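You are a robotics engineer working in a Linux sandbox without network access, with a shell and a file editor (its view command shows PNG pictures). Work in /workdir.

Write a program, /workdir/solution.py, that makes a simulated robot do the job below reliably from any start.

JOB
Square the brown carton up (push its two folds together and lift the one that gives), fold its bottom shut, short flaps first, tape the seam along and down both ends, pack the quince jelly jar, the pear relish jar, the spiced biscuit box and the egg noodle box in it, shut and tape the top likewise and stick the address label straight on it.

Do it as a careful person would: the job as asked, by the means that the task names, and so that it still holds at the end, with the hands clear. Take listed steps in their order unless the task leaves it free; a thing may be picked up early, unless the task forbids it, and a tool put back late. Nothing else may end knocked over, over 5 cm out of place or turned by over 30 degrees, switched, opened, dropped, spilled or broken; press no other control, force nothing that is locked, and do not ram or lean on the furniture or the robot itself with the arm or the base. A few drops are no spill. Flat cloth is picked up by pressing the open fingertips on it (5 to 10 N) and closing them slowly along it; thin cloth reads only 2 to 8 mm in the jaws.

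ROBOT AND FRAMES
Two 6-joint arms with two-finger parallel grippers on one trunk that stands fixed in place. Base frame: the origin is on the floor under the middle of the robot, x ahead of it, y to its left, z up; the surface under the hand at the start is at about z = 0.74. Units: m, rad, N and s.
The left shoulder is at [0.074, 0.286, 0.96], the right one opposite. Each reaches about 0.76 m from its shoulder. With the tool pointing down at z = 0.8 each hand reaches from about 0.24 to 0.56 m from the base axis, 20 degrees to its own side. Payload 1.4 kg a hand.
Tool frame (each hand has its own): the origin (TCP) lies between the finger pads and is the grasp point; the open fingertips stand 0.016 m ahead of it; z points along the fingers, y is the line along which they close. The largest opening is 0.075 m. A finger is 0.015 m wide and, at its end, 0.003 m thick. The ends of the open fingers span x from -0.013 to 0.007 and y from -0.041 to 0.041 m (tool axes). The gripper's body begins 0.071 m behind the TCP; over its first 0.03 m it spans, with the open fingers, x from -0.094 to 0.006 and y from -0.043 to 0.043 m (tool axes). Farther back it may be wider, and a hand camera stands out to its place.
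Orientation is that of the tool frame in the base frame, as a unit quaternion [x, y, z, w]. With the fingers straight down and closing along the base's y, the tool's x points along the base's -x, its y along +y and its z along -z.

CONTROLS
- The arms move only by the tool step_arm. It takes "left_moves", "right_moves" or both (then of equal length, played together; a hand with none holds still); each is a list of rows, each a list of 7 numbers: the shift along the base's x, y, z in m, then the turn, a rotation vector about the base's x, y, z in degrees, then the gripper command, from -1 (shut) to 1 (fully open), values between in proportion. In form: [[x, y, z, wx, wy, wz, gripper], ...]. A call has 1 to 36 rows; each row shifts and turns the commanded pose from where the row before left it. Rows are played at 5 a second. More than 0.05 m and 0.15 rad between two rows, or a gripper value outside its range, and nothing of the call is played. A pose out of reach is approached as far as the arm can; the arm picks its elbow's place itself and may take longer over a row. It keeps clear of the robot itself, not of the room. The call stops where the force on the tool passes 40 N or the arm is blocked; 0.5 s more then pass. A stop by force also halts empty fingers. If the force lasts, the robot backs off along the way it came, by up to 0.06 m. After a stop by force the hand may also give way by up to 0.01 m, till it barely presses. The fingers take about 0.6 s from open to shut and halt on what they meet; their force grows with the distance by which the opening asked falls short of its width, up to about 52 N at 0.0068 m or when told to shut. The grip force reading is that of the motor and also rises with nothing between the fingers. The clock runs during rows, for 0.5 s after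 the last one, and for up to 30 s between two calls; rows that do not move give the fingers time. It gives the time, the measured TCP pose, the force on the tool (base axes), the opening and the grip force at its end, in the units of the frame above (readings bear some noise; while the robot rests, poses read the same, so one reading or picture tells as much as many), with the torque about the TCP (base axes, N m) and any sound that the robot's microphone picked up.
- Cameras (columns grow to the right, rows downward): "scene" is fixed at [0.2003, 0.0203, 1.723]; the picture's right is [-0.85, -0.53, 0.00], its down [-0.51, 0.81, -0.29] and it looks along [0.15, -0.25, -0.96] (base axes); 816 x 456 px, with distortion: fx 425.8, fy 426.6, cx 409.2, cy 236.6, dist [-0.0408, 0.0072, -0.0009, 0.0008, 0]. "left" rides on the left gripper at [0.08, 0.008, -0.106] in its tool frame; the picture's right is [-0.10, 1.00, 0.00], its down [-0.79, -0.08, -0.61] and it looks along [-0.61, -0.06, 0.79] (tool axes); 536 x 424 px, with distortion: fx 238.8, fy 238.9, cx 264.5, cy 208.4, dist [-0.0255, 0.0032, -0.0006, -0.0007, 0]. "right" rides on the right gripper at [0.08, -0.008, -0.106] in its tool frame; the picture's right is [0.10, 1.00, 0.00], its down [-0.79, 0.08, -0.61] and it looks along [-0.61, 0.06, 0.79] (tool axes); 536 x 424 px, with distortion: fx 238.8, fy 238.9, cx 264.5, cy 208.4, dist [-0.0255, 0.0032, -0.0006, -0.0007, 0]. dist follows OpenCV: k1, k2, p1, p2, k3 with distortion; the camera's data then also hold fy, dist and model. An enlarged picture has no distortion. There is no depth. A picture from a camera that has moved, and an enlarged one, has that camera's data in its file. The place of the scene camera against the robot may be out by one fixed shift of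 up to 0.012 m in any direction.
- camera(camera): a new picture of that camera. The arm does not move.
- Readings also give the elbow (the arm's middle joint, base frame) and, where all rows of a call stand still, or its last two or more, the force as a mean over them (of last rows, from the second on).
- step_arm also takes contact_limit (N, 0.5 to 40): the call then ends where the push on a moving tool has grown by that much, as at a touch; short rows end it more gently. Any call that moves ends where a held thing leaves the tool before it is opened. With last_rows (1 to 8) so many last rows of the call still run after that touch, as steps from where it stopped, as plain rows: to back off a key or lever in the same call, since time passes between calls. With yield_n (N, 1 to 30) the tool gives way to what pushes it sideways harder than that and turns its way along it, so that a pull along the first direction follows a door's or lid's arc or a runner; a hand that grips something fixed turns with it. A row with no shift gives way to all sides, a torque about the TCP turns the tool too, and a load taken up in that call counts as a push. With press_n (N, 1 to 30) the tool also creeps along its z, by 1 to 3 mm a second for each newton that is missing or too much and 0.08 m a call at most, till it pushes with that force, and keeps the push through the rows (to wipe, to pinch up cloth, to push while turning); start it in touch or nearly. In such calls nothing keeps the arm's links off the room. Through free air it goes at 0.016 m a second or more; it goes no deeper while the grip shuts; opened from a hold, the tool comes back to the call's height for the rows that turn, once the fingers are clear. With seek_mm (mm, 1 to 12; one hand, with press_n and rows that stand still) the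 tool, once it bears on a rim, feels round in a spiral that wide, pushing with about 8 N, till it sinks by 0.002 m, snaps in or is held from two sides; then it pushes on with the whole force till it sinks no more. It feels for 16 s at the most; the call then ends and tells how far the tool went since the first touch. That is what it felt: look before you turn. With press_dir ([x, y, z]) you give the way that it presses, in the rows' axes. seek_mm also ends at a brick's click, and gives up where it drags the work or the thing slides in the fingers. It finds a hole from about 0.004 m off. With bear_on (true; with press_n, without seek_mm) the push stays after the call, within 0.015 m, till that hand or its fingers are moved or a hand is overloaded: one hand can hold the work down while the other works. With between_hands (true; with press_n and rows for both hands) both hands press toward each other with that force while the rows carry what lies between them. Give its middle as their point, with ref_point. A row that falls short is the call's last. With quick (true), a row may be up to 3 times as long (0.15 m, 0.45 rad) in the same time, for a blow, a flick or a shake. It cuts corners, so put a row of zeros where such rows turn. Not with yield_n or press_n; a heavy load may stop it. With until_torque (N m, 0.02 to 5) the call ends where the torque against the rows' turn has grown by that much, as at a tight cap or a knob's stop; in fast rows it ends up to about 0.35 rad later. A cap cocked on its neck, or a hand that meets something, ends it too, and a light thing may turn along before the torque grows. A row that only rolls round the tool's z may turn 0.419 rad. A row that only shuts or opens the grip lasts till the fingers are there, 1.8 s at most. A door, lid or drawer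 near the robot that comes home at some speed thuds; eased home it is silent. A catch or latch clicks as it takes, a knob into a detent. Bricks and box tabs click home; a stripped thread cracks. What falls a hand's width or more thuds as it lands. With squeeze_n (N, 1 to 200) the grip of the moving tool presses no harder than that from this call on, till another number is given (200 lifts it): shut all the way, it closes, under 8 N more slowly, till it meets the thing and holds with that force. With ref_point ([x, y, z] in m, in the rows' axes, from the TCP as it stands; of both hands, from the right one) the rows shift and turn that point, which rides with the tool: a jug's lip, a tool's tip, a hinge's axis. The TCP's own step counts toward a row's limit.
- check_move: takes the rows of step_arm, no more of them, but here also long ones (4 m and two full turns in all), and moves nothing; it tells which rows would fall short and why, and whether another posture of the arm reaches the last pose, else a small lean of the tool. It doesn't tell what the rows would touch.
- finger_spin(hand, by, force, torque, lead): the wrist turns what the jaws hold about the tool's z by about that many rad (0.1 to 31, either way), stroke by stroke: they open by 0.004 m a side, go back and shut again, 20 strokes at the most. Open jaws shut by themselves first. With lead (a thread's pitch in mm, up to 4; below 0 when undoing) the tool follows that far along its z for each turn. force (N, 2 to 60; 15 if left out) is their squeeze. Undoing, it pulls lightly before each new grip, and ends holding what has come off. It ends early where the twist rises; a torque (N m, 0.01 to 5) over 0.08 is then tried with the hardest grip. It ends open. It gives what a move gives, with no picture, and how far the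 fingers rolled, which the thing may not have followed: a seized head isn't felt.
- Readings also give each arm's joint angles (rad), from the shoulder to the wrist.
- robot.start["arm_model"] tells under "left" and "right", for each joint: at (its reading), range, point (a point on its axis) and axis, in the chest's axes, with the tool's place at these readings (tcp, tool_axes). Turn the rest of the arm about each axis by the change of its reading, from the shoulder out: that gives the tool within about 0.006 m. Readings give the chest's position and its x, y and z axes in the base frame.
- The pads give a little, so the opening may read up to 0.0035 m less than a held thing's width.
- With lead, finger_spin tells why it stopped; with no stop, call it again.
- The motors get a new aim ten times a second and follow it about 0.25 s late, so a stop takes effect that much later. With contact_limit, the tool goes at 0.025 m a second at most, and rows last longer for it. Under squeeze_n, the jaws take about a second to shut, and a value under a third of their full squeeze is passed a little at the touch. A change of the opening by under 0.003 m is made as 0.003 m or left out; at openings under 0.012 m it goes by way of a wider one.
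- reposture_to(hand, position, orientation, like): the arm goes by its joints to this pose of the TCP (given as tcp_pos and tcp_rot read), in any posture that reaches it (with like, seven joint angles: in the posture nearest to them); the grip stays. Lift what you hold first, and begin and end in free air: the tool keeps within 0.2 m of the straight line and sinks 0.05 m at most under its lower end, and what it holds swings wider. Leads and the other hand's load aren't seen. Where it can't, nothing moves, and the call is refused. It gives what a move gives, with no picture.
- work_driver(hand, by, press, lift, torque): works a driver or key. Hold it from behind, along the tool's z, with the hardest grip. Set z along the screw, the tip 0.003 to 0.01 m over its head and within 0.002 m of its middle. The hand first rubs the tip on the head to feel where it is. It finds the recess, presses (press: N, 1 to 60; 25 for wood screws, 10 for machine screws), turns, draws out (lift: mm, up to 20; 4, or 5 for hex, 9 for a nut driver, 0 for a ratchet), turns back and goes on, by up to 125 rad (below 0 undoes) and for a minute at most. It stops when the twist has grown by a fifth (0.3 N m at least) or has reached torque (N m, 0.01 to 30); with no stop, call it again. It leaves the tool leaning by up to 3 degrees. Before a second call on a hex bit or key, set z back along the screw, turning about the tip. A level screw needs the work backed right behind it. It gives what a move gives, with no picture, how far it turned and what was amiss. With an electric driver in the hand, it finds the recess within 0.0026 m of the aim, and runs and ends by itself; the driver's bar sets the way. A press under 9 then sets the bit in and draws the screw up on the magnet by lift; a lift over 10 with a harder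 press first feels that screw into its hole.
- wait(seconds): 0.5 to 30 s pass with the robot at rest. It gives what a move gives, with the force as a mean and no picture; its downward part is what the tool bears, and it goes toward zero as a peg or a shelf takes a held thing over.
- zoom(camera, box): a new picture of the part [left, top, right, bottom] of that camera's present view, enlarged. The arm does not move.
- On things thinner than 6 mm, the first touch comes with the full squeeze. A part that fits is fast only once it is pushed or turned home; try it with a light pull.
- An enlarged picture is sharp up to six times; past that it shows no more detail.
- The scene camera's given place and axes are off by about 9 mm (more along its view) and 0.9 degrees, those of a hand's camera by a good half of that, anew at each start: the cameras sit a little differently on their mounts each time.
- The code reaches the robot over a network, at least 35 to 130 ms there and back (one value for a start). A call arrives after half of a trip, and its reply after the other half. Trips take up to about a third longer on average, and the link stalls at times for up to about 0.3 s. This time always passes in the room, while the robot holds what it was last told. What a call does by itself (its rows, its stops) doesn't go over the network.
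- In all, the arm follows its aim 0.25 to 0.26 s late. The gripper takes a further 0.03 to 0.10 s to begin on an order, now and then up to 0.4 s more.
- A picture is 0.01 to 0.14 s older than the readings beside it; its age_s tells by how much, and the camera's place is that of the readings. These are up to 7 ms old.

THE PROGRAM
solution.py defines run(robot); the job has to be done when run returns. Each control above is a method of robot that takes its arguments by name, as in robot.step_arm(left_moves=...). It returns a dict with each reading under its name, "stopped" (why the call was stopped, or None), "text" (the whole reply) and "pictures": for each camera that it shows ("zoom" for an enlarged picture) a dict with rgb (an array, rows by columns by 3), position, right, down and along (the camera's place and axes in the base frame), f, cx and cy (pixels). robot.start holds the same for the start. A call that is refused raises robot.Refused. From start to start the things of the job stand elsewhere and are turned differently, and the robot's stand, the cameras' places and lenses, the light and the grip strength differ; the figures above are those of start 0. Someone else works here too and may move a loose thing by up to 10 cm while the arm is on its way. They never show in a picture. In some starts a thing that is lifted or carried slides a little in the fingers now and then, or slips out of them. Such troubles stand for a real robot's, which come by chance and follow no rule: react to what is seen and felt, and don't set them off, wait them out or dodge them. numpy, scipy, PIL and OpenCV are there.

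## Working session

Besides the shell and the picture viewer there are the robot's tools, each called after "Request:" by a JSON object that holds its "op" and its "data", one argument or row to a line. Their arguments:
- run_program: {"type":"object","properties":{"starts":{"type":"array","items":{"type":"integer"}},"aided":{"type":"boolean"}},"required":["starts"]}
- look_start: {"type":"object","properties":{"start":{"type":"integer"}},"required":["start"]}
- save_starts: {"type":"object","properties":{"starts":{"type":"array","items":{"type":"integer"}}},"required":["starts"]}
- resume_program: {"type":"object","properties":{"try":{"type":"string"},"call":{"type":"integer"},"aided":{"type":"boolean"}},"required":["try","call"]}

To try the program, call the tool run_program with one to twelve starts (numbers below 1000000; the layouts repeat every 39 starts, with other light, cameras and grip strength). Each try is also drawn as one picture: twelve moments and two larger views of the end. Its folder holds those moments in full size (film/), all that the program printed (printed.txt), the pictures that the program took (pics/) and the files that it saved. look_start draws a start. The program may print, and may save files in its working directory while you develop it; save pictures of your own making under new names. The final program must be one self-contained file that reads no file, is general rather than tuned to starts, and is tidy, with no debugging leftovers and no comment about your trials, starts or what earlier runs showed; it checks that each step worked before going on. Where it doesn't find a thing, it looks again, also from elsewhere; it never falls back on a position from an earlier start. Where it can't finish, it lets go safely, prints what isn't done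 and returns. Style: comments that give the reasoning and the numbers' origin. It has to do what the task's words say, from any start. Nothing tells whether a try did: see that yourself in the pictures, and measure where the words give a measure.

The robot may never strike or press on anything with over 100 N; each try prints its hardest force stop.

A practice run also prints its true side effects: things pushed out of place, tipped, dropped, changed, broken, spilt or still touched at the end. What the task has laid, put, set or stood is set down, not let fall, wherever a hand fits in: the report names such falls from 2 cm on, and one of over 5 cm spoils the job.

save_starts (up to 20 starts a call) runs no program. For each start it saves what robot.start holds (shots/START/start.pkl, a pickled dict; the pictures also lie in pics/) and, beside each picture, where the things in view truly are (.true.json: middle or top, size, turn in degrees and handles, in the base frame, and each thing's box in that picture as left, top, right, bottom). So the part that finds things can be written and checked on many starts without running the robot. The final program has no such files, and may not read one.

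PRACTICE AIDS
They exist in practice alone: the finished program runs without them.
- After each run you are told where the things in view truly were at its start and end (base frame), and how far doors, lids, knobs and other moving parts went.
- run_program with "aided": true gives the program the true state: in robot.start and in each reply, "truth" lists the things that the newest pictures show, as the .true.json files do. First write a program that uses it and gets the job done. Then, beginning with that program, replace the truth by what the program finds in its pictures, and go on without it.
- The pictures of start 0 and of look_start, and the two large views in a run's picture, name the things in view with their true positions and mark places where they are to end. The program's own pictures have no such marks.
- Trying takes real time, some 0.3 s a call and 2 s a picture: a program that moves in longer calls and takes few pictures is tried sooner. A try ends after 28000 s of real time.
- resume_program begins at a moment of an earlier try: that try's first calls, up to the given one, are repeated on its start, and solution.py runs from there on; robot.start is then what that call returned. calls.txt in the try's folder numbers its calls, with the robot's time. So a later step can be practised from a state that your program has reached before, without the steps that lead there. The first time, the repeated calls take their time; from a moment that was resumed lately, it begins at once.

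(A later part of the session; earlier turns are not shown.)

```bash
cd /workdir; cat src/g_shop.py src/h_square.py
```

```text
# ---------------------------------------------------------------- the robot at its table

def lean(azimuth, tilt, roll=0):
    """Tool axes that point tilt degrees off straight down toward an azimuth; unrolled, the camera is behind."""
    ahead = rot(Z, azimuth) @ X
    return axes(ahead * sin(tilt) - Z * cos(tilt), x=-ahead * cos(tilt) - Z * sin(tilt)) @ rot(Z, -roll)


def at_point(point, R, at):
    """The pose with axes R that brings its point at to a point of the room."""
    return Pose(point - R @ at, R)


def foremost(R, direction, width=0.0):
    """The point of the fingers' ends (tool axes) that leads when they go in a direction."""
    corners = np.array([[x, y * (width / 2 + 0.003), TIP[2]] for x in (-0.008, 0.006) for y in (1, -1)])
    ahead = corners @ R.T @ direction
    return corners[ahead > ahead.max() - 0.0005].mean(0)


def bearing(arm, point):
    return heading(point - vec(0.06, -0.3 * arm.side, 0))


def steps(start, end, step):
    """Values after start up to end, at most step apart."""
    return np.linspace(start, end, 2 + int(abs(end - start) / step))[1:]


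SEEN = 0.3  # share of its edges from which a thing counts as found; chance fits stay below it


class Shop:
    """The robot and what it knows of the things before it."""

    def __init__(self, robot):
        self.rig = Rig(robot)
        self.left, self.right = self.rig.arms
        self.goods = [packet("the biscuit box", (0.075, 0.048, 0.056), "teal"),
                      packet("the noodle box", (0.06, 0.044, 0.066), "purple"), jar(), jar()]
        self.feeder = Thing("the label feeder", FEEDER, (("white",), 0.075, LABEL[:2]), period=360)
        self.gun = Thing("the tape gun", GUN, (("blue",), 0.045, (0.12, 0.035), -0.094, -0.0175), period=360)
        self.card = Thing("the card", CARD, None)
        self.board = slab("the parts board", (0.21, 0.33, 0.008))
        self.gun_board = slab("the tape gun's board", (0.15, 0.33, 0.008))
        self.things = [*self.goods, self.feeder, self.gun, self.card, self.board, self.gun_board]
        self.carton = self.edge = None

    def room(self, *without):
        """The shapes of all things but the carton and those named."""
        return [shape for thing in self.things if thing not in without for shape in thing.shapes]

    def all(self, *without):
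        return self.room(*without) + (self.carton.shapes if self.carton else [])

    def mate(self, arm):
        """Balls round the other arm."""
        other = self.left if arm is self.right else self.right
        return np.vstack(arm_balls(other, other.goal))

    # ---- moving

    def choose(self, arm, options, boxes=None, width=0.0, mate=True):
        """The key of the option (key, stations) that leaves the joints and the hand the most room.

        A station is a pose, followed by the boxes that the fingertips may touch in it."""
        boxes = [CHEST, *(self.room() if boxes is None else boxes)]
        others = self.mate(arm) if mate is True else None if mate is False else mate
        reached = []
        for key, stations in options:
            postures = [inverse(arm.side, pose) for pose, *_ in stations]
            reached.append((min(map(arm.room, postures)), key, stations, postures))
        best = -0.6, None
        for room, key, stations, postures in sorted(reached, key=lambda r: -r[0]):
            score = 1.0 + min(room, 0.4) if room > 0.15 else 1.15 * room / 0.15
            for q, (_, *touched) in zip(postures, stations):
                if room < 0 or score <= best[0]:
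                    break
                gap = clearance(arm, q, boxes, others, width, [TABLE_TOP, *touched])
                score = min(score, 1.0 + 10 * (gap - 0.012) if gap > 0.012 else gap / 0.012)
            else:
                best = max(best, (score, key), key=lambda b: b[0])
        if best[1] is None:
            raise Trouble(f"the {arm.name} hand has no room to work")
        self.score = best[0]
        return best[1]

    def go(self, arm, goal, grip=None, boxes=None):
        """Take a hand through free air to a pose or to joint angles; grip is set on the way."""
        end = arm.solve(goal) if isinstance(goal, Pose) else goal
        grip0, arm.grip = arm.grip, max(arm.grip, grip or 0)
        way = find_way(arm, arm.goal, end, [TABLE_TOP, CHEST, *(self.all() if boxes is None else boxes)], self.mate(arm))
        arm.grip = grip0
        path = [q for a, b in zip(way, way[1:]) for q in joint_line(arm.side, a, b) + [b]]
        if not self.rig.play({arm: path}, grips=None if grip is None else {arm: grip}):
            raise Trouble(f"the {arm.name} arm was stopped on its way")

    def park(self, arm):
        self.go(arm, PARKED + arm.offset)

    def face(self, arm, point, distance=0.2, turned=0):
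        """Point a free hand at a place, which its camera then sees above the fingers."""
        options = []
        for azimuth in range(-40, 41, 20):
            for tilt in (15, 30, 45, 60):
                R = lean(bearing(arm, point) + turned + azimuth, tilt)
                options += [(pose, [(pose,)]) for pose in (at_point(point, R @ rot(Z, a), distance * Z) for a in (-90, 0, 90))]
        self.go(arm, self.choose(arm, options, self.all(), arm.grip))

    # ---- looking

    def glance(self, point, radius):
        """Pictures of a place by each camera that has it in view; the scene's is enlarged."""
        views = []
        for arm in (None, *self.rig.arms):
            lens = self.rig.preview(arm)
            middle, depth = lens.project(point), (point - lens.pose.p) @ lens.pose.R[:, 2]
            half = radius * lens.f / max(depth, 0.05)
            if depth > 0.03 and (np.abs(middle - np.divide(lens.size, 2)) < np.divide(lens.size, 2) + half / 2).all():
                box = np.r_[np.maximum(middle - half, 0), np.minimum(middle + half, lens.size)]
                if arm is None or depth < 0.6:
                    views.append(self.rig.look(arm, None if arm else box))
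        return views

    def viewpoints(self, point, arms):
        """Pictures of a place as the cameras stand, and then more and more by the free arms."""
        views = self.glance(point, 0.2)
        yield views
        for turned in (0, -45, 45):
            for arm in arms:
                try:
                    self.face(arm, point, 0.24, turned)
                except Trouble:
                    continue
                views = views + self.glance(point, 0.2)
                yield views

    def survey(self):
        """Calibrate, and find the table's front edge and all that stands on it."""
        views = calibrate(self.rig)
        table = colour_map(views, ("table",), TABLE)
        self.edge = level(*border(table, 1.2, 0.1, 0.5)[0], TABLE)
        # The card stands beyond the boards, which are 0.33 m deep.
        line, rise = border(colour_map(views, ("card",), TABLE) - table, 0.42, self.front(0) + 0.3, self.front(0) + 0.6)
        self.card.pose = level(*line, TABLE) if rise > 0.25 else None
        flat = Thing("the carton", [block((0.325, 0.238, 0.009), "tan")], (("tan",), 0.009, (0.325, 0.238)), TABLE)
        # Where a thing is not found in the pictures so far, the hands look over the table part by part.
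        places = [(arm, vec(x, y, TABLE)) for x in (0.42, 0.6)
                  for arm, y in ((self.right, -0.55), (self.left, 0.1), (self.right, -0.2))]
        for thing in (self.feeder, self.gun, *self.goods, self.board, self.gun_board, flat):
            on_it = {self.board: [self.feeder, *self.goods], self.gun_board: [self.gun]}.get(thing)
            near = (np.mean([each.pose.p for each in on_it], 0), 0.08) if on_it else ()
            near = (self.feeder.pose.p, 0.33) if thing in self.goods else near
            while not (fit := thing.seek(views, self.room(), *near)) or fit.quality < SEEN:
                if not places:
                    raise Trouble(f"{thing.name} is not to be seen")
                arm, place = places.pop(0)
                self.face(arm, place, 0.3)
                views += self.glance(place, 0.25)
            thing.put(fit)
        # Flat, the carton lies on a long wall to the left and a short one to the right, 2 degrees from shut.
        x, y, yaw = flat.place
        pose = level(x, y, wrap(yaw + 90, 180) - 90) @ Pose(-DEEP / 2 * Y, rot(X, 90))
        self.carton = Carton(pose, 88).resting()

    def front(self, y):
        """The x of the table's front edge."""
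        return (self.edge.p @ self.edge.R[:, 0] - y * self.edge.R[1, 0]) / self.edge.R[0, 0]

    def find(self, thing, *arms):
        """Look where a thing is now, with the free arms if need be; True if it is where it was."""
        before, others = thing.place, self.all(thing)
        for views in self.viewpoints(thing.pose.p, arms):
            fit = thing.fit(views, before, others)
            if fit.quality < 1.5 * SEEN:
                sought = thing.seek(views, others, before, 0.25)
                fit = sought if sought and sought.quality > fit.quality + 0.05 else fit
            if fit.quality > SEEN and fit.doubt[:2].max() < 0.002:
                thing.put(fit)
                return norm(fit.values[:2] - before[:2]) < 0.015
        raise Trouble(f"{thing.name} is not to be seen")

    def fit_carton(self, views, shift, skew, folds):
        """Fit the carton's place (within about shift), its skew and its flaps (within so many degrees)."""
        spread = [shift, shift, 400 * shift, skew] + [folds.get(side, 0.01) for side in SIDES]
        return Fit(lambda values: self.carton.varied(*values).shapes, np.zeros(8), spread, views, self.room(), 0.01)

    def see_carton(self, *arms, shift=0.008, skew=0.01, **folds):
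        """Look how the carton is now, with the free arms if need be."""
        middle = self.carton.pose @ (-0.3 * DEEP * Z)
        for views in self.viewpoints(middle, arms):
            fit = self.fit_carton(views, shift, skew, folds)
            for wider in (0.02, 0.035, 0.05):
                if fit.quality < 1.3 * SEEN:
                    fit = max(fit, self.fit_carton(views, wider, 2 * skew, folds), key=lambda f: f.quality)
            self.fit = fit
            if fit.quality > SEEN and fit.doubt[:2].max() < 0.002 and fit.doubt[2:4].max() < 1.5:
                self.carton = self.carton.varied(*fit.values)
                return self.carton
        raise Trouble("the carton is not to be seen")

    def carton_moved(self, *arms):
        """A last look before the carton is touched."""
        before = self.carton.pose
        return norm(self.see_carton(*arms).pose.p - before.p) > 0.008

    def find_skew(self):
        """Look at a lying carton that may have opened by any amount."""
        views = self.glance(self.carton.pose @ (-0.3 * DEEP * Z), 0.22)
        guesses = [self.carton.resting(skew) for skew in (25, 40, 55, 70, 85)]
        fits = []
        for self.carton in guesses:
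            fits.append((self.fit_carton(views, 0.008, 6, {}), self.carton))
        fit, carton = max(fits, key=lambda f: f[0].quality)
        self.carton = carton.varied(*fit.values)
        self.see_carton(self.right, skew=3)


# ---------------------------------------------------------------- squaring the carton up
# Flat, the creases hold against more than a hand can push. So the left fold is backed by the
# parts board, the left hand pins the lower layer down, and the right one pushes and lifts.

def lower_wall(carton):
    """The frame on the table under the wall that a lying carton rests on; y points away from the robot."""
    return level(*(carton.flap("near", 0) @ (-DEEP / 2 * Z))[:2], heading(carton.pose.R[:, 0]), TABLE)


def beside_board(shop):
    """Where the lower wall lies with its fold at the board, and room for the left hand before it."""
    edge = shop.board.pose.R[:, 0] * -np.sign(shop.board.pose.R[1, 0])
    wall = level(*(shop.board.pose.p + (0.105 + LONG) * edge)[:2], heading(edge), TABLE)
    return wall + wall.R[:, 1] * (max(shop.front(wall.p[1]) + 0.15, 0.42) - wall.p[0]) / wall.R[0, 1]


def slide_to_board(shop):
    """Drag the flat carton under a fingertip till its left fold lies along the board."""
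    rig, right = shop.rig, shop.right
    for _ in range(5):
        wall, aim = lower_wall(shop.carton), beside_board(shop)
        off = aim.inv() @ wall
        askew = heading(off.R[:, 0])
        if abs(askew) < 6 and off.p[0] < 0.014 and abs(off.p[1]) < 0.015:
            return
        # Held toward the corner that trails, it swings round when the other meets the board.
        spot = vec(-0.03, -0.035 * np.sign(askew), 0.011)
        start, end = wall @ spot, aim @ (spot - 0.012 * X)
        options = []
        for R in (lean(bearing(right, start), tilt, roll) for tilt in (5, 15, 25, 35) for roll in range(-90, 91, 45)):
            options.append((R, [(at_point(point, R, foremost(R, -Z)),) for point in (start, end)]))
        R = shop.choose(right, options)
        low = foremost(R, -Z)
        shop.go(right, at_point(start + 0.04 * Z, R, low), grip=0)
        if shop.carton_moved(right):
            continue
        rig.move(right, at_point(start, R, low), step=0.012)
        rig.move(right, right.target, force=-7 * Z, rows=2)
        rig.move(right, at_point(end, R, low), force=-7 * Z + 1.5 * unit(end - start), step=0.008)
        rig.move(right, at_point(aim @ spot, R, low), rows=3)
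        rig.move(right, right.target + 0.13 * Z)
        shop.carton = shop.carton.but(pose=aim @ wall.inv() @ shop.carton.pose)
        shop.see_carton(right, shift=0.015)
    raise Trouble("the flat carton does not slide to the board")


def overlap(R, ahead):
    """How far closed fingertips that slide on the table reach over the edge of a sheet when they meet it."""
    face = np.array([[x, y, TIP[2]] for x in np.linspace(-0.008, 0.006, 29) for y in np.linspace(-0.003, 0.003, 13)]) @ R.T
    return (face @ ahead).max() - (face @ ahead)[face[:, 2] < face[:, 2].min() + SHEET].max()


def pin_lower_flap(shop):
    """Wedge the left fingertips onto the lower long flap, which juts out 4 mm under the short one above it."""
    rig, left, carton = shop.rig, shop.left, shop.carton
    wall = lower_wall(carton)
    ahead, edge = wall.R[:, 1], wall @ vec(0.02, -DEEP / 2 - FLAP, 0)
    swept = [shape for skew in (70, 45, 20, 0) for shape in (carton.resting(skew).leaf(side) for side in ("left", "far"))]
    options = []
    for azimuth in range(-60, 11, 10):
        for R in (lean(heading(ahead) + azimuth, tilt, roll) for tilt in range(25, 61, 5) for roll in range(-180, 180, 5)):
            if 0.002 < overlap(R, ahead) < 0.0036:
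                low = foremost(R, -Z)
                contact = edge - ahead * ((R @ (foremost(R, ahead) - low)) @ ahead - overlap(R, ahead))
                pose = at_point(contact, R, low)
                options.append(((pose, low), [(pose, *swept), (pose - 0.012 * ahead,)]))
    pose, low = shop.choose(left, options)
    shop.go(left, pose - 0.012 * ahead + 0.025 * Z, grip=0)
    rig.move(left, pose - 0.01 * ahead, step=0.008)
    rig.settle(left)
    rig.play({left: left.line(pose + 0.004 * ahead, rows=5)}, {left: [(low, 1.5 * ahead - 1.5 * Z)]})
    rig.play({left: [left.goal] * 3}, {left: (low, 3 * ahead - 5 * Z)})
    return ahead


def push_folds(shop):
    """Push the right fold toward the left one and up, with the pad of a leaning finger."""
    rig, left, right = shop.rig, shop.left, shop.right
    wall, opened = lower_wall(shop.carton), 90 - shop.carton.skew
    along, ahead = wall.R[:, 0], wall.R[:, 1]

    def fold(angle):
        return wall @ vec(LONG + 2 * WIDE * cos(angle) + SHEET * sin(angle), -0.015,
                          SHEET + 2 * WIDE * sin(angle) - SHEET * cos(angle))

    seat = min(0.016, fold(opened)[2] - TABLE - 0.002)  # the pad reaches so far past the fold
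    options = []
    for forward_tilt in (0, 10, 20, 30):
        for side_tilt in (20, 28):
            R = rot(along, forward_tilt) @ axes(-Z * cos(side_tilt) - along * sin(side_tilt), x=-ahead)
            pad = vec(0.006 if forward_tilt else 0, np.sign(R[:, 1] @ along) * WIDEST / 2, TIP[2] - seat)
            options.append(((R, pad), [(at_point(fold(angle) + gap * along, R, pad),)
                                       for angle, gap in ((opened, 0.012), (45, 0), (92, 0))]))
    R, pad = shop.choose(right, options, shop.room(shop.gun_board), WIDEST, mate=False)
    shop.go(right, at_point(fold(opened) + 0.012 * along + 0.03 * Z, R, pad), grip=WIDEST)
    rig.move(right, at_point(fold(opened) + 0.012 * along, R, pad), step=0.01)
    rig.settle(right)
    first = 4 if opened < 8 else 1
    rig.play({right: right.line(at_point(fold(opened) - 0.003 * along, R, pad), rows=6)},
             {right: (pad, -first * along - 1.5 * (opened < 8) * Z)})
    shop.see_carton(left, skew=2)
    pin_lower_flap(shop)
    start = right.pose @ pad - fold(opened)
    # The creases yield at about 0.4 N m in all; the board slides at 7.5 N.
    angles = np.r_[opened, opened, opened, steps(opened, 40, 3), steps(max(opened, 40), 92, 5)]
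    forces = [(pad, -np.interp(angle, (25, 45, 65, 92), (7, 4.8, 3, 1.8)) * along) for angle in angles]
    rig.play({right: [right.solve(at_point(start + fold(angle), R, pad)) for angle in angles]}, {right: forces})
    shop.note("pushed")
    rig.move(right, *(at_point(start + fold(angle) + gap * along, R, pad) for angle, gap in ((75, 0.01), (60, 0.025), (55, 0.05))),
             step=0.012)
    rig.play({left: left.line(left.pose - 0.02 * ahead + 0.01 * Z, left.pose - 0.03 * ahead + 0.05 * Z, step=0.012),
              right: right.line(right.target + 0.08 * Z + 0.03 * along)})
    shop.carton = shop.carton.resting(40)


def open_carton(shop):
    """Open the flat carton so far that it can stand; it springs back by some 40 degrees."""
    for _ in range(5):
        if shop.carton.skew > 75:
            slide_to_board(shop)
        push_folds(shop)
        shop.find_skew()
        if shop.carton.skew < 55:
            return
    raise Trouble("the flat carton does not open")
```

```bash
cd /workdir; cat src/e_sight.py src/z_dev.py exp/s1.py tools/dry.py
```

```text
# ---------------------------------------------------------------- seeing
# Every thing has a model of boxes and cans. It is first sought by its colour in a map of the
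# table, and its edges are then fitted to those in the pictures of any or all of the cameras.

def tints(rgb):
    """ln(red / green), ln(blue / green) and ln(green); shade changes little but the last."""
    red, green, blue = np.moveaxis(np.log(rgb.astype(np.float32) + 8), -1, 0)
    return np.stack([red - green, blue - green, green], -1)


# Ranges of the three tints, wide enough for sun, shade and the cameras' colour casts.
PAINTS = {
    "table": ((-0.3, 0.07), (-0.45, -0.07), (3.2, 5.6)),
    "tan": ((0.09, 0.75), (-0.95, -0.2), (3.0, 9)),
    "jar": ((0.05, 9), (-9, -0.65), (0, 9)),
    "red": ((0.85, 9), (-9, 0.1), (0, 9)),
    "card": ((-0.02, 0.2), (-0.28, 0.1), (4.4, 9)),
    "lid": ((-0.04, 0.6), (-9, 0.04), (3.5, 9)),
    "teal": ((-9, -0.35), (-0.55, 0.2), (2.4, 9)),
    "purple": ((0.2, 9), (0.3, 9), (0, 9)),
    "blue": ((-1.2, -0.02), (0.08, 9), (2.9, 9)),
    "orange": ((0.04, 1.2), (-9, -0.12), (3.0, 9)),
    "white": ((-0.08, 0.16), (-0.18, 0.15), (5.0, 9)),
    "black": ((-0.2, 0.3), (-0.3, 0.3), (0, 4.65)),
}


def painted(colours, paint):
    """How surely (0 to 1) tints are of a paint."""
    if paint == "not table":
        return 1 - painted(colours, "table")
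    low, high = np.array(PAINTS[paint], np.float32).T
    inside = np.minimum(colours - low, high - colours) / np.float32([0.05, 0.08, 0.3])
    return np.clip(0.5 + inside, 0, 1).prod(-1)


def colours_at(view, pixels):
    return tints(cv2.remap(view.rgb, pixels.astype(np.float32), None, cv2.INTER_LINEAR, borderMode=cv2.BORDER_REPLICATE))


def visible(view, points, others=()):
    """Which points are in the picture and hidden neither by an arm nor by the shapes others."""
    pixels = view.project(points)
    shown = ((pixels > 2) & (pixels < np.subtract(view.size, 3))).all(1)
    away = points[shown] - view.pose.p
    depth = np.linalg.norm(away, axis=1)
    rays = away / depth[:, None]
    to_balls = view.blockers[:, :3] - view.pose.p
    along = rays @ to_balls.T
    free = ~((along > 0) & (along < depth[:, None])
             & ((to_balls ** 2).sum(1) - along ** 2 < view.blockers[:, 3] ** 2)).any(1)
    for shape in others:
        free &= shape.cast(view.pose.p, rays)[0] > depth - 0.006
    shown[shown] = free & (rays @ view.pose.R[:, 2] > 0.3)
    return shown


CELL = 0.005
MAP = np.stack(np.meshgrid(np.arange(0.1, 0.95, CELL), np.arange(-0.95, 0.55, CELL), indexing="ij"), -1)


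def colour_map(views, paints, height):
    """For each cell of the map, at a height, the share of the views that show one of the paints."""
    points = np.dstack([MAP, np.full(MAP.shape[:2], height)])
    total, count = np.zeros(MAP.shape[:2]), np.full(MAP.shape[:2], 0.3)
    for view in views:
        shown = visible(view, points[::2, ::2].reshape(-1, 3)).reshape(points[::2, ::2].shape[:2])
        shown = np.kron(shown, np.ones((2, 2)))[:len(MAP), :MAP.shape[1]] * (1 if view.arm else 2)
        colours = colours_at(view, view.project(points))
        total += shown * np.max([painted(colours, paint) for paint in paints], 0)
        count += shown
    return (total / count).astype(np.float32)


def patches(shares, size, yaws, near=None, reach=9, count=4):
    """The (x, y, yaw) at which a rectangle best covers a patch of a map and nothing around it."""
    cells = np.arange(-int(norm(size) / 2 / CELL) - 5, int(norm(size) / 2 / CELL) + 6) * CELL
    grid = np.stack(np.meshgrid(cells, cells, indexing="ij"), -1)
    scores = []
    for yaw in yaws:
        beyond = (np.abs(grid @ rot(Z, yaw)[:2, :2]) - np.divide(size, 2)).max(-1)
        inside, ring = beyond < 0, (beyond > 0.004) & (beyond < 0.022)
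        scores.append(cv2.filter2D(shares, -1, inside / inside.sum() - 0.7 * ring / ring.sum()))
    scores, found = np.array(scores), []
    if near is not None:
        scores[:, np.linalg.norm(MAP - near[:2], axis=-1) > reach] = -9
    for _ in range(count):
        k, i, j = np.unravel_index(scores.argmax(), scores.shape)
        if scores[k, i, j] > 0.15:
            found.append(vec(*MAP[i, j], yaws[k]))
        scores[:, np.linalg.norm(MAP - MAP[i, j], axis=-1) < min(0.04, 0.8 * min(size))] = -9
    return found


def border(shares, width, nearest, farthest):
    """The (x, y, yaw) of the line, about along y, behind which the shares rise the most, and by how much."""
    grid = np.stack(np.meshgrid(np.arange(-0.08, 0.081, CELL), np.arange(-width / 2, width / 2, CELL), indexing="ij"), -1)
    found = []
    for yaw in np.arange(-6, 6.1, 0.5):
        behind = grid @ vec(cos(yaw), sin(yaw))
        kernel = np.clip(behind / CELL, -1, 1) * (np.abs(behind) < 0.02)
        rise = cv2.filter2D(shares, -1, 2 * kernel / np.abs(kernel).sum(), borderType=cv2.BORDER_CONSTANT)
        rise[(MAP[..., 0] < nearest) | (MAP[..., 0] > farthest)] = 0
        found.append(((*MAP.reshape(-1, 2)[rise.argmax()], yaw), rise.max()))
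    return max(found, key=lambda f: f[1])


class Outline:
    """The edges of a model that one view can show, and the picture's edges across each of them."""

    STEP = 0.0005

    def __init__(self, view, shapes, others, spacing):
        self.view, eye = view, view.pose.p
        edges = [shape.edges(eye, spacing) for shape in shapes]
        self.shares = [shares for shares, _ in edges]
        points, along = self.place(shapes), np.vstack([along for _, along in edges])
        depth = np.linalg.norm(points - eye, axis=1)
        side = np.cross((points - eye) / depth[:, None], along)
        length = np.linalg.norm(side, axis=1)
        side /= length[:, None] + 1e-9
        # A ray on either side of an edge tells if it is an outline, a crease, or hidden.
        hits = []
        for sign in (-1, 1):
            rays = (points + 0.0005 * sign * side - eye) / depth[:, None]
            depths, normals = map(np.array, zip(*(shape.cast(eye, rays) for shape in shapes)))
            first, each = depths.argmin(0), np.arange(len(rays))
            hits.append((depths[first, each] - depth, normals[first, each], first))
        (gap_a, normal_a, part_a), (gap_b, normal_b, part_b) = hits
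        paints = np.array([shape.paint or "" for shape in shapes])
        smooth = ((np.maximum(gap_a, gap_b) < 0.007) & ((normal_a * normal_b).sum(1) > 0.9)
                  & (paints[part_a] == paints[part_b]))
        paints = paints[np.where(gap_a < gap_b, part_a, part_b)]
        self.kept = ((np.abs(np.minimum(gap_a, gap_b)) < 0.007) & ~smooth & (length > 0.25) & (paints != "")
                     & visible(view, points, others))
        rim = np.maximum(gap_a, gap_b) > 1
        self.side = (side * np.where(gap_a < gap_b, 1, -1)[:, None])[self.kept]
        self.points, self.along, self.paints, self.rim = (a[self.kept] for a in (points, along, paints, rim))
        self.weights = np.where(rim, 1, 0.5)[self.kept] * length[self.kept]
        self.pixel = float(np.median(depth)) / view.f

    def place(self, shapes):
        return np.vstack([shape.pose @ (shares * shape.half) for shape, shares in zip(shapes, self.shares)])

    def profiles(self, reach, blur):
        """For each point, how well an edge of the picture fits at each offset across the outline."""
        view, count = self.view, round(reach / self.STEP)
        pixels = view.project(self.points)
        across = (view.project(self.points + self.STEP * self.side) - pixels)[:, None] * np.arange(-count, count + 1)[:, None]
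        colours = np.mean([colours_at(view, view.project(self.points + slide * self.along)[:, None] + across)
                           for slide in (-0.002, -0.0007, 0.0007, 0.002)], 0)
        half = max(1, round(self.pixel / self.STEP))
        change = np.roll(colours, half, 1) - np.roll(colours, -half, 1)
        strength = cv2.blur((change ** 2 * np.float32([3, 3, 1])).sum(-1), (half | 1, 1))
        peaks = (strength >= np.roll(strength, 1, 1)) & (strength > np.roll(strength, -1, 1))
        peaks[:, :half + 1] = peaks[:, -half - 1:] = False
        own = np.zeros(strength.shape, np.float32)
        for paint in set(self.paints):
            own[self.paints == paint] = painted(colours[self.paints == paint], paint)
        inner, outer = np.roll(own, 2 * half + 1, 1), np.roll(own, -2 * half - 1, 1)
        fitting = peaks * strength / (strength + 0.02) * (0.15 + 0.85 * inner) * (1 - 0.35 * outer * self.rim[:, None])
        width = math.hypot(blur, 0.6 * self.pixel) / self.STEP
        bell = np.exp(-0.5 * (np.arange(-int(3 * width), int(3 * width) + 1) / width) ** 2)
        spread = fitting * 0
        for offset, height in enumerate(bell, -int(3 * width)):
            spread = np.maximum(spread, height * np.roll(fitting, offset, 1))
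        return spread


class Fit:
    """The values at which model(values), a list of shapes, best fits the views' edges.

    spread is how far each value may be from the guess. quality is the share of the model's
    visible edges that were found, and doubt how far each value could still be out."""

    def __init__(self, model, guess, spread, views, others=(), spacing=0.008):
        guess, spread = np.array(guess, float), np.array(spread, float)
        self.values, self.quality, self.doubt = guess, 0.0, spread
        chance = np.random.default_rng(0)
        for share, blur in ((1, 0.003), (0.35, 0.0016), (0.12, 0.0009)):
            shapes = model(self.values)
            self.outlines = [o for o in (Outline(view, shapes, others, spacing) for view in views) if len(o.points) > 5]
            if not self.outlines:
                return
            nudged = [model(self.values + 0.01 * step) for step in np.diag(spread)]
            slopes = np.vstack([np.transpose([((o.place(n)[o.kept] - o.points) * o.side).sum(1) / 0.01 for n in nudged])
                                for o in self.outlines])
            reach = min(0.07, 0.007 + 2.2 * share * np.linalg.norm(slopes, axis=1).max())
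            profiles = np.vstack([o.profiles(reach, blur) for o in self.outlines])
            weights = np.concatenate([o.weights / math.sqrt(1 + o.pixel / 0.001) for o in self.outlines])
            length, weights = weights.sum() * spacing, weights / weights.sum()
            rows, so_far = np.arange(len(profiles)), (self.values - guess) / spread

            def found(steps):
                columns = np.rint(steps @ slopes.T / Outline.STEP).astype(int) + profiles.shape[1] // 2
                return profiles[rows, np.clip(columns, 0, profiles.shape[1] - 1)]

            # Random search, narrowing on the best few; a slight pull keeps unseen values at the guess.
            steps = chance.normal(size=(int(2500 * share), len(guess))) * share
            steps[0] = 0
            for scale in share * 0.6 * 0.68 ** np.arange(9):
                scores = found(steps) @ weights - 0.003 * ((steps + so_far) ** 2).sum(1)
                best = steps[np.argsort(-scores)[:12]]
                jitter = chance.normal(size=(30, 12, len(guess))) * (chance.random((30, 12, len(guess))) < 0.55)
                steps = np.vstack([best, *(best + scale * jitter)])
            self.values = self.values + best[0] * spread
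        support = found(best[:1])[0] * weights
        self.quality = float(support.sum())
        # Each 3 cm of edge that was found counts as one measurement good to 1.5 mm.
        knowledge = (slopes.T * support) @ slopes * length / 0.03 / 0.0015 ** 2
        self.doubt = spread * np.sqrt(np.diag(np.linalg.inv(knowledge + np.eye(len(guess)))))


# ================================================================ dev harness
import glob, json, os, pickle, sys, types, traceback, time
np.set_printoptions(precision=4, suppress=True, linewidth=190)
DRY = False
_out = None


def log(*a):
    global _out
    if DRY: return print(*a)
    _out = _out or open('log.txt', 'w', buffering=1)
    print(f'[{PX.n} {PX.t:.0f}s]', *a, file=_out)


class Proxy:
    def __init__(s, robot):
        s.r, s.start, s.n, s.T, s.t, s.Refused = robot, robot.start, 0, {}, robot.start['time_s'], robot.Refused
        s.note(robot.start)

    def note(s, rep):
        s.now = {x['name'].replace('brown carton ', ''): x for x in rep.get('truth') or []}
        s.T.update(s.now); s.t = rep.get('time_s', s.t); s.last = rep

    def __getattr__(s, name):
        def call(**kw):
            rep = getattr(s.r, name)(**kw); s.n += 1; s.note(rep)
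            t = rep['text']
            if rep.get('stopped'): log('   STOP', rep['stopped'][:150], where())
            if 'out of reach' in t and name == 'step_arm':
                i = t.index('out of reach'); log('   SHORT', t[max(0, i - 12):i + 170].replace('\n', ' '), where())
            if rep.get('heard'): log('   SOUND', str(rep['heard'])[:70], where())
            return rep
        return call


def where(n=2):
    skip = ('call', 'play', 'move', 'where', '_choose', 'choose', '_see', 'note', '_note', 'settle', '_find')
    return '<' + ' '.join(f'{f.name}:{f.lineno}' for f in [f for f in traceback.extract_stack() if f.name not in skip][::-1][:n]) + '>'


def _register():
    m = sys.modules.setdefault('sol', types.ModuleType('sol'))
    for k, v in list(globals().items()):
        if isinstance(v, type) and v.__module__ in (__name__, 'builtins', 'sol') and k not in dir(__builtins__):
            v.__module__ = 'sol'; setattr(m, k, v)


def ck(name, shop):
    if DRY: return
    _register(); rig = shop.rig; r = rig.robot; rig.robot = rig.reply = shop.fit = None
    for v in rig.lenses.values(): v.rgb = None
    pickle.dump((shop, name, r.n, r.T), open(f'ck_{r.n:04d}_{r.t:.1f}_{name}.pkl', 'wb')); rig.robot = r
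    log(f'== ck {name}')


def truth_text():
    s = ''; x = PX.now.get('brown carton')
    if x: s += f" C={x['centre']} yaw={x['yaw']:.0f} tilt={x['tilt']}"
    for n, x in sorted(PX.now.items()):
        if 'now' in x: s += f" {''.join(w[0] for w in n.split())}={x['now']:.0f}"
    return s


def keep(view, tag):
    if not DRY: cv2.imwrite(f'k{PX.n:04d}_{tag}.jpg', view.rgb[..., ::-1], [cv2.IMWRITE_JPEG_QUALITY, 88])
    return view


def keep_fit(fit, shapes, tag):
    tiles = []
    for o in getattr(fit, 'outlines', [])[-4:]:
        v = o.view; s = 400 / max(v.size); img = cv2.resize(v.rgb, None, fx=s, fy=s, interpolation=cv2.INTER_AREA)
        for p, r in zip((v.project(o.place(shapes)[o.kept]) + .5) * s - .5, o.rim):
            if abs(p).max() < 900: cv2.circle(img, (int(p[0] * 16), int(p[1] * 16)), 16, (255, 0, 0) if r else (0, 80, 255), -1, cv2.LINE_AA, 4)
        t = np.zeros((400, 400, 3), np.uint8); t[:img.shape[0], :img.shape[1]] = img; tiles.append(t)
    if tiles: cv2.imwrite(f'k{PX.n:04d}_{tag}.jpg', np.hstack(tiles)[..., ::-1], [cv2.IMWRITE_JPEG_QUALITY, 88])


def _note(self, tag, point=None):
    s = ''
    for a in self.rig.arms:
        s += f' {a.name[0]}: F={a.felt().round(1)} err={(1000 * (a.pose.p - a.target.p)).round()} w={a.width:.4f}'
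    if not DRY:
        lens = self.rig.preview(); p = self.carton.pose @ (-0.03 * Z) if point is None else point; u = lens.project(p); h = 0.2 * lens.f / norm(p - lens.pose.p)
        box = np.r_[np.maximum(u - h, 0), np.minimum(u + h, lens.size)]
        if (box[2:] - box[:2]).min() > 20: keep(self.rig.look(None, box), tag.replace(' ', '_'))
    log('NOTE', tag, s, truth_text())
Shop.note = _note
_see0, _choose0, _find0 = Shop.see_carton, Shop.choose, Shop.find


def _see(self, *a, **k):
    if DRY: return self.carton
    before = self.carton
    try: return _see0(self, *a, **k)
    finally:
        c, f = self.carton, self.fit
        keep_fit(f, before.varied(*f.values).shapes, 'fit')
        log(f'SEE q={f.quality:.2f} n={len(getattr(f,"outlines",[]))} d={(1000 * f.values[:2]).round()} p={c.pose.p.round(3)} yaw={heading(c.pose.R[:, 0]):.1f} skew={c.skew:.1f} folds={[round(v) for v in c.folds.values()]} |', truth_text(), where(1))


def _choose(self, arm, options, *a, **k):
    t = time.time(); options = list(options); key = _choose0(self, arm, options, *a, **k)
    R = [s for kk, s in options if kk is key][0][0][0].R
    log(f'choose {arm.name[0]} score={self.score:.2f} n={len(options)} az={heading(R[:, 2]):.0f} tilt={math.degrees(math.acos(-R[2, 2])):.0f} x={R[:, 0].round(1)} {time.time() - t:.1f}s', where(1))
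    SCORES.append((where(1), self.score)); return key


def _find(self, thing, *a):
    if DRY: return True
    before = thing.place; r = _find0(self, thing, *a)
    log('FIND', thing.name, thing.place.round(3), 'moved', (thing.place - before).round(3), where(1)); return r
Shop.see_carton, Shop.choose, Shop.find = _see, _choose, _find
SCORES = []


def run_stages(robot, stages, until=None):
    global PX
    PX = Proxy(robot); _register(); names = [n for n, _ in stages]; first = 0
    if robot.start['time_s'] > 0:
        path = sorted(glob.glob(f"/workdir/runs/*/ck_*_{robot.start['time_s']:.1f}_*.pkl"))
        for p in path[::-1]:
            shop, name, n, T = pickle.load(open(p, 'rb'))
            if norm(shop.right.read_pose.p - robot.start['right_tcp_pos']) < 0.002: break
        else: raise RuntimeError('no ck')
        shop.rig.robot = PX; PX.n = n; first = names.index(name) + 1; print('resumed', p)
    else:
        shop = Shop(PX)
    for name, stage in stages[first:]:
        try: stage(shop)
        except Exception as e:
            if DRY: raise
            log(traceback.format_exc()); print('FAILED in', name, repr(e), f'call {PX.n} t={PX.t:.0f}'); shop.carton and shop.note('failed'); return
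        ck(name, shop)
        if name == until: break
    print(f'done to {name} call {PX.n} t={PX.t:.0f}')


STAGES = [('survey', lambda s: s.survey()), ('slide', slide_to_board), ('open', open_carton)]
def run(robot): run_stages(robot, STAGES)
"""dry.py [-v] [layouts...] : run solution.py on a kinematic mock with perception bypassed"""
import sys,pickle,runpy,os,io,contextlib,traceback,collections
exec(open('/workdir/tools/lay.py').read().split("if __name__")[0])
class Mock:
    class Refused(Exception): pass
    def __init__(s,n):
        s.start=pickle.load(open(f'/workdir/shots/{n}/start.pkl','rb')); s.t=0
        s.pose={h:Pose(s.start[h+'_tcp_pos'],Rotation.from_quat(s.start[h+'_tcp_rot']).as_matrix()) for h in('left','right')}; s.g={'left':1,'right':1}
    def rep(s,**k):
        r=dict(s.start); r.update(stopped=None,text='',time_s=round(s.t,1),heard=None)
        for h,sd in(('left',-1),('right',1)):
            arm=getattr(s.shop,h); q=arm.goal-arm.sag(arm.goal)
            r[h+'_joint angles']=np.insert(q,2,0).tolist(); r[h+'_tcp_pos']=s.pose[h].p.tolist(); r[h+'_tcp_rot']=Rotation.from_matrix(s.pose[h].R).as_quat().tolist(); r[h+'_gripper_width']=(s.g[h]+1)*0.0375
        r.update(k); return r
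    def step_arm(s,**kw):
        for h in('left','right'):
            for r in kw.get(h+'_moves',[]):
                assert norm(r[:3])<=0.05 and norm(np.radians(r[3:6]))<=0.15 and abs(r[6])<=1
                s.pose[h]=Pose(s.pose[h].p+r[:3],turn(np.radians(r[3:6]))@s.pose[h].R); s.g[h]=r[6]
        s.t+=0.5+0.2*max(len(kw.get(h+'_moves',[])) for h in('left','right')); return s.rep()
    def wait(s,seconds): s.t+=seconds; return s.rep()
    def camera(s,camera): return s.rep(pictures={camera:s.start['pictures'][camera]})
    def zoom(s,camera,box): return s.rep(pictures={'zoom':s.start['pictures'][camera]})
BOARDS={5:(0.5,0.14,-90),11:(0.365,-0.005,101),25:(0.47,0.16,-90),36:(0.43,0.08,-90)}
def fake_survey(G,n,mk):
    def survey(s):
        mk.shop=s; o=layout(n); lv=G['level']; rng=np.random.default_rng(n)
        B=lv(*BOARDS[n],TABLE) if n in BOARDS else lv(*o['B'].p[:2],heading(o['B'].R[:,0]),TABLE)
        s.board.pose=B; T=o['T']; yaw=heading(B.R[:,0])
        for th,nm,d in zip(s.goods,('spiced biscuit box','egg noodle box','pear relish jar','quince jelly jar'),((-0.052,-0.044),(0.057,-0.045),(0.047,-0.13),(-0.048,-0.13))):
            p=T[nm]['centre'] if nm in T else B@vec(*d,0); th.pose=lv(*p[:2],yaw,BOARD)
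        s.feeder.pose=lv(*(B@vec(0,0.075,0))[:2],yaw+90,BOARD)
        g=(o['G'].p[0],o['G'].p[1],heading(o['G'].R[:,0])) if 'G' in o else (B.p[0]+rng.uniform(-0.02,0.02),B.p[1]-rng.uniform(0.575,0.63),rng.uniform(-8,10))
        s.gun.pose=lv(*g,BOARD); s.gun_board.pose=lv(g[0],g[1],g[2]+90,TABLE)
        e=B.p[0]-rng.uniform(0.18,0.21); s.edge=lv(e,0,0,TABLE); s.card.pose=lv(e+0.39,B.p[1]-0.3,0,TABLE)
        K=o['K']; s.carton=G['Carton'](lv(*(K@vec(0.0675,0,0))[:2],heading(K.R[:,0]))@G['Pose'](-0.0505*Y,rot(X,90)),88).resting()
        s.rig.play({a:G['joint_line'](a.side,a.goal,G['PARKED']) for a in s.rig.arms})
    return survey
def one(n,verbose):
    g=runpy.run_path('/workdir/solution.py'); G=g['run'].__globals__; G['DRY']=True; mk=Mock(n); S=G['Shop']
    S.survey=fake_survey(G,n,mk); G['Arm'].strain=lambda s: np.zeros(6); S.find_skew=lambda s: None
    if os.path.exists('/workdir/tools/drypatch.py'): exec(open('/workdir/tools/drypatch.py').read(),G)
    buf=io.StringIO(); err=None
    try:
        with contextlib.redirect_stdout(sys.stdout if verbose else buf): g['run'](mk)
    except Exception as e: err=(traceback.format_exc()[-1200:] if verbose or type(e).__name__!='Trouble' else f'{e} '+' '.join(f'{f.name}:{f.lineno}' for f in traceback.extract_tb(e.__traceback__)[3:]))
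    return n,err,mk.t,G['SCORES']
if __name__=='__main__':
    os.makedirs('/tmp/dry',exist_ok=True); os.chdir('/tmp/dry'); v='-v' in sys.argv; ns=[int(a) for a in sys.argv[1:] if a!='-v'] or range(39)
    import multiprocessing as mp
    res=[one(n,v) for n in ns] if len(ns)==1 else mp.get_context('fork').Pool(2).starmap(one,[(n,v) for n in ns],1)
    low=collections.defaultdict(list)
    for n,err,t,sc in res:
        if err: print(n,'FAIL',err)
        for w,s in sc: low[w].append((round(s,2),n))
    print('ok',sum(not r[1] for r in res),'of',len(res),'time',round(np.mean([r[2] for r in res])))
    for w,l in low.items(): print(w,'median',np.median([s for s,_ in l]).round(2),'worst',' '.join(f'{s}({n})' for s,n in sorted(l)[:5]))
```

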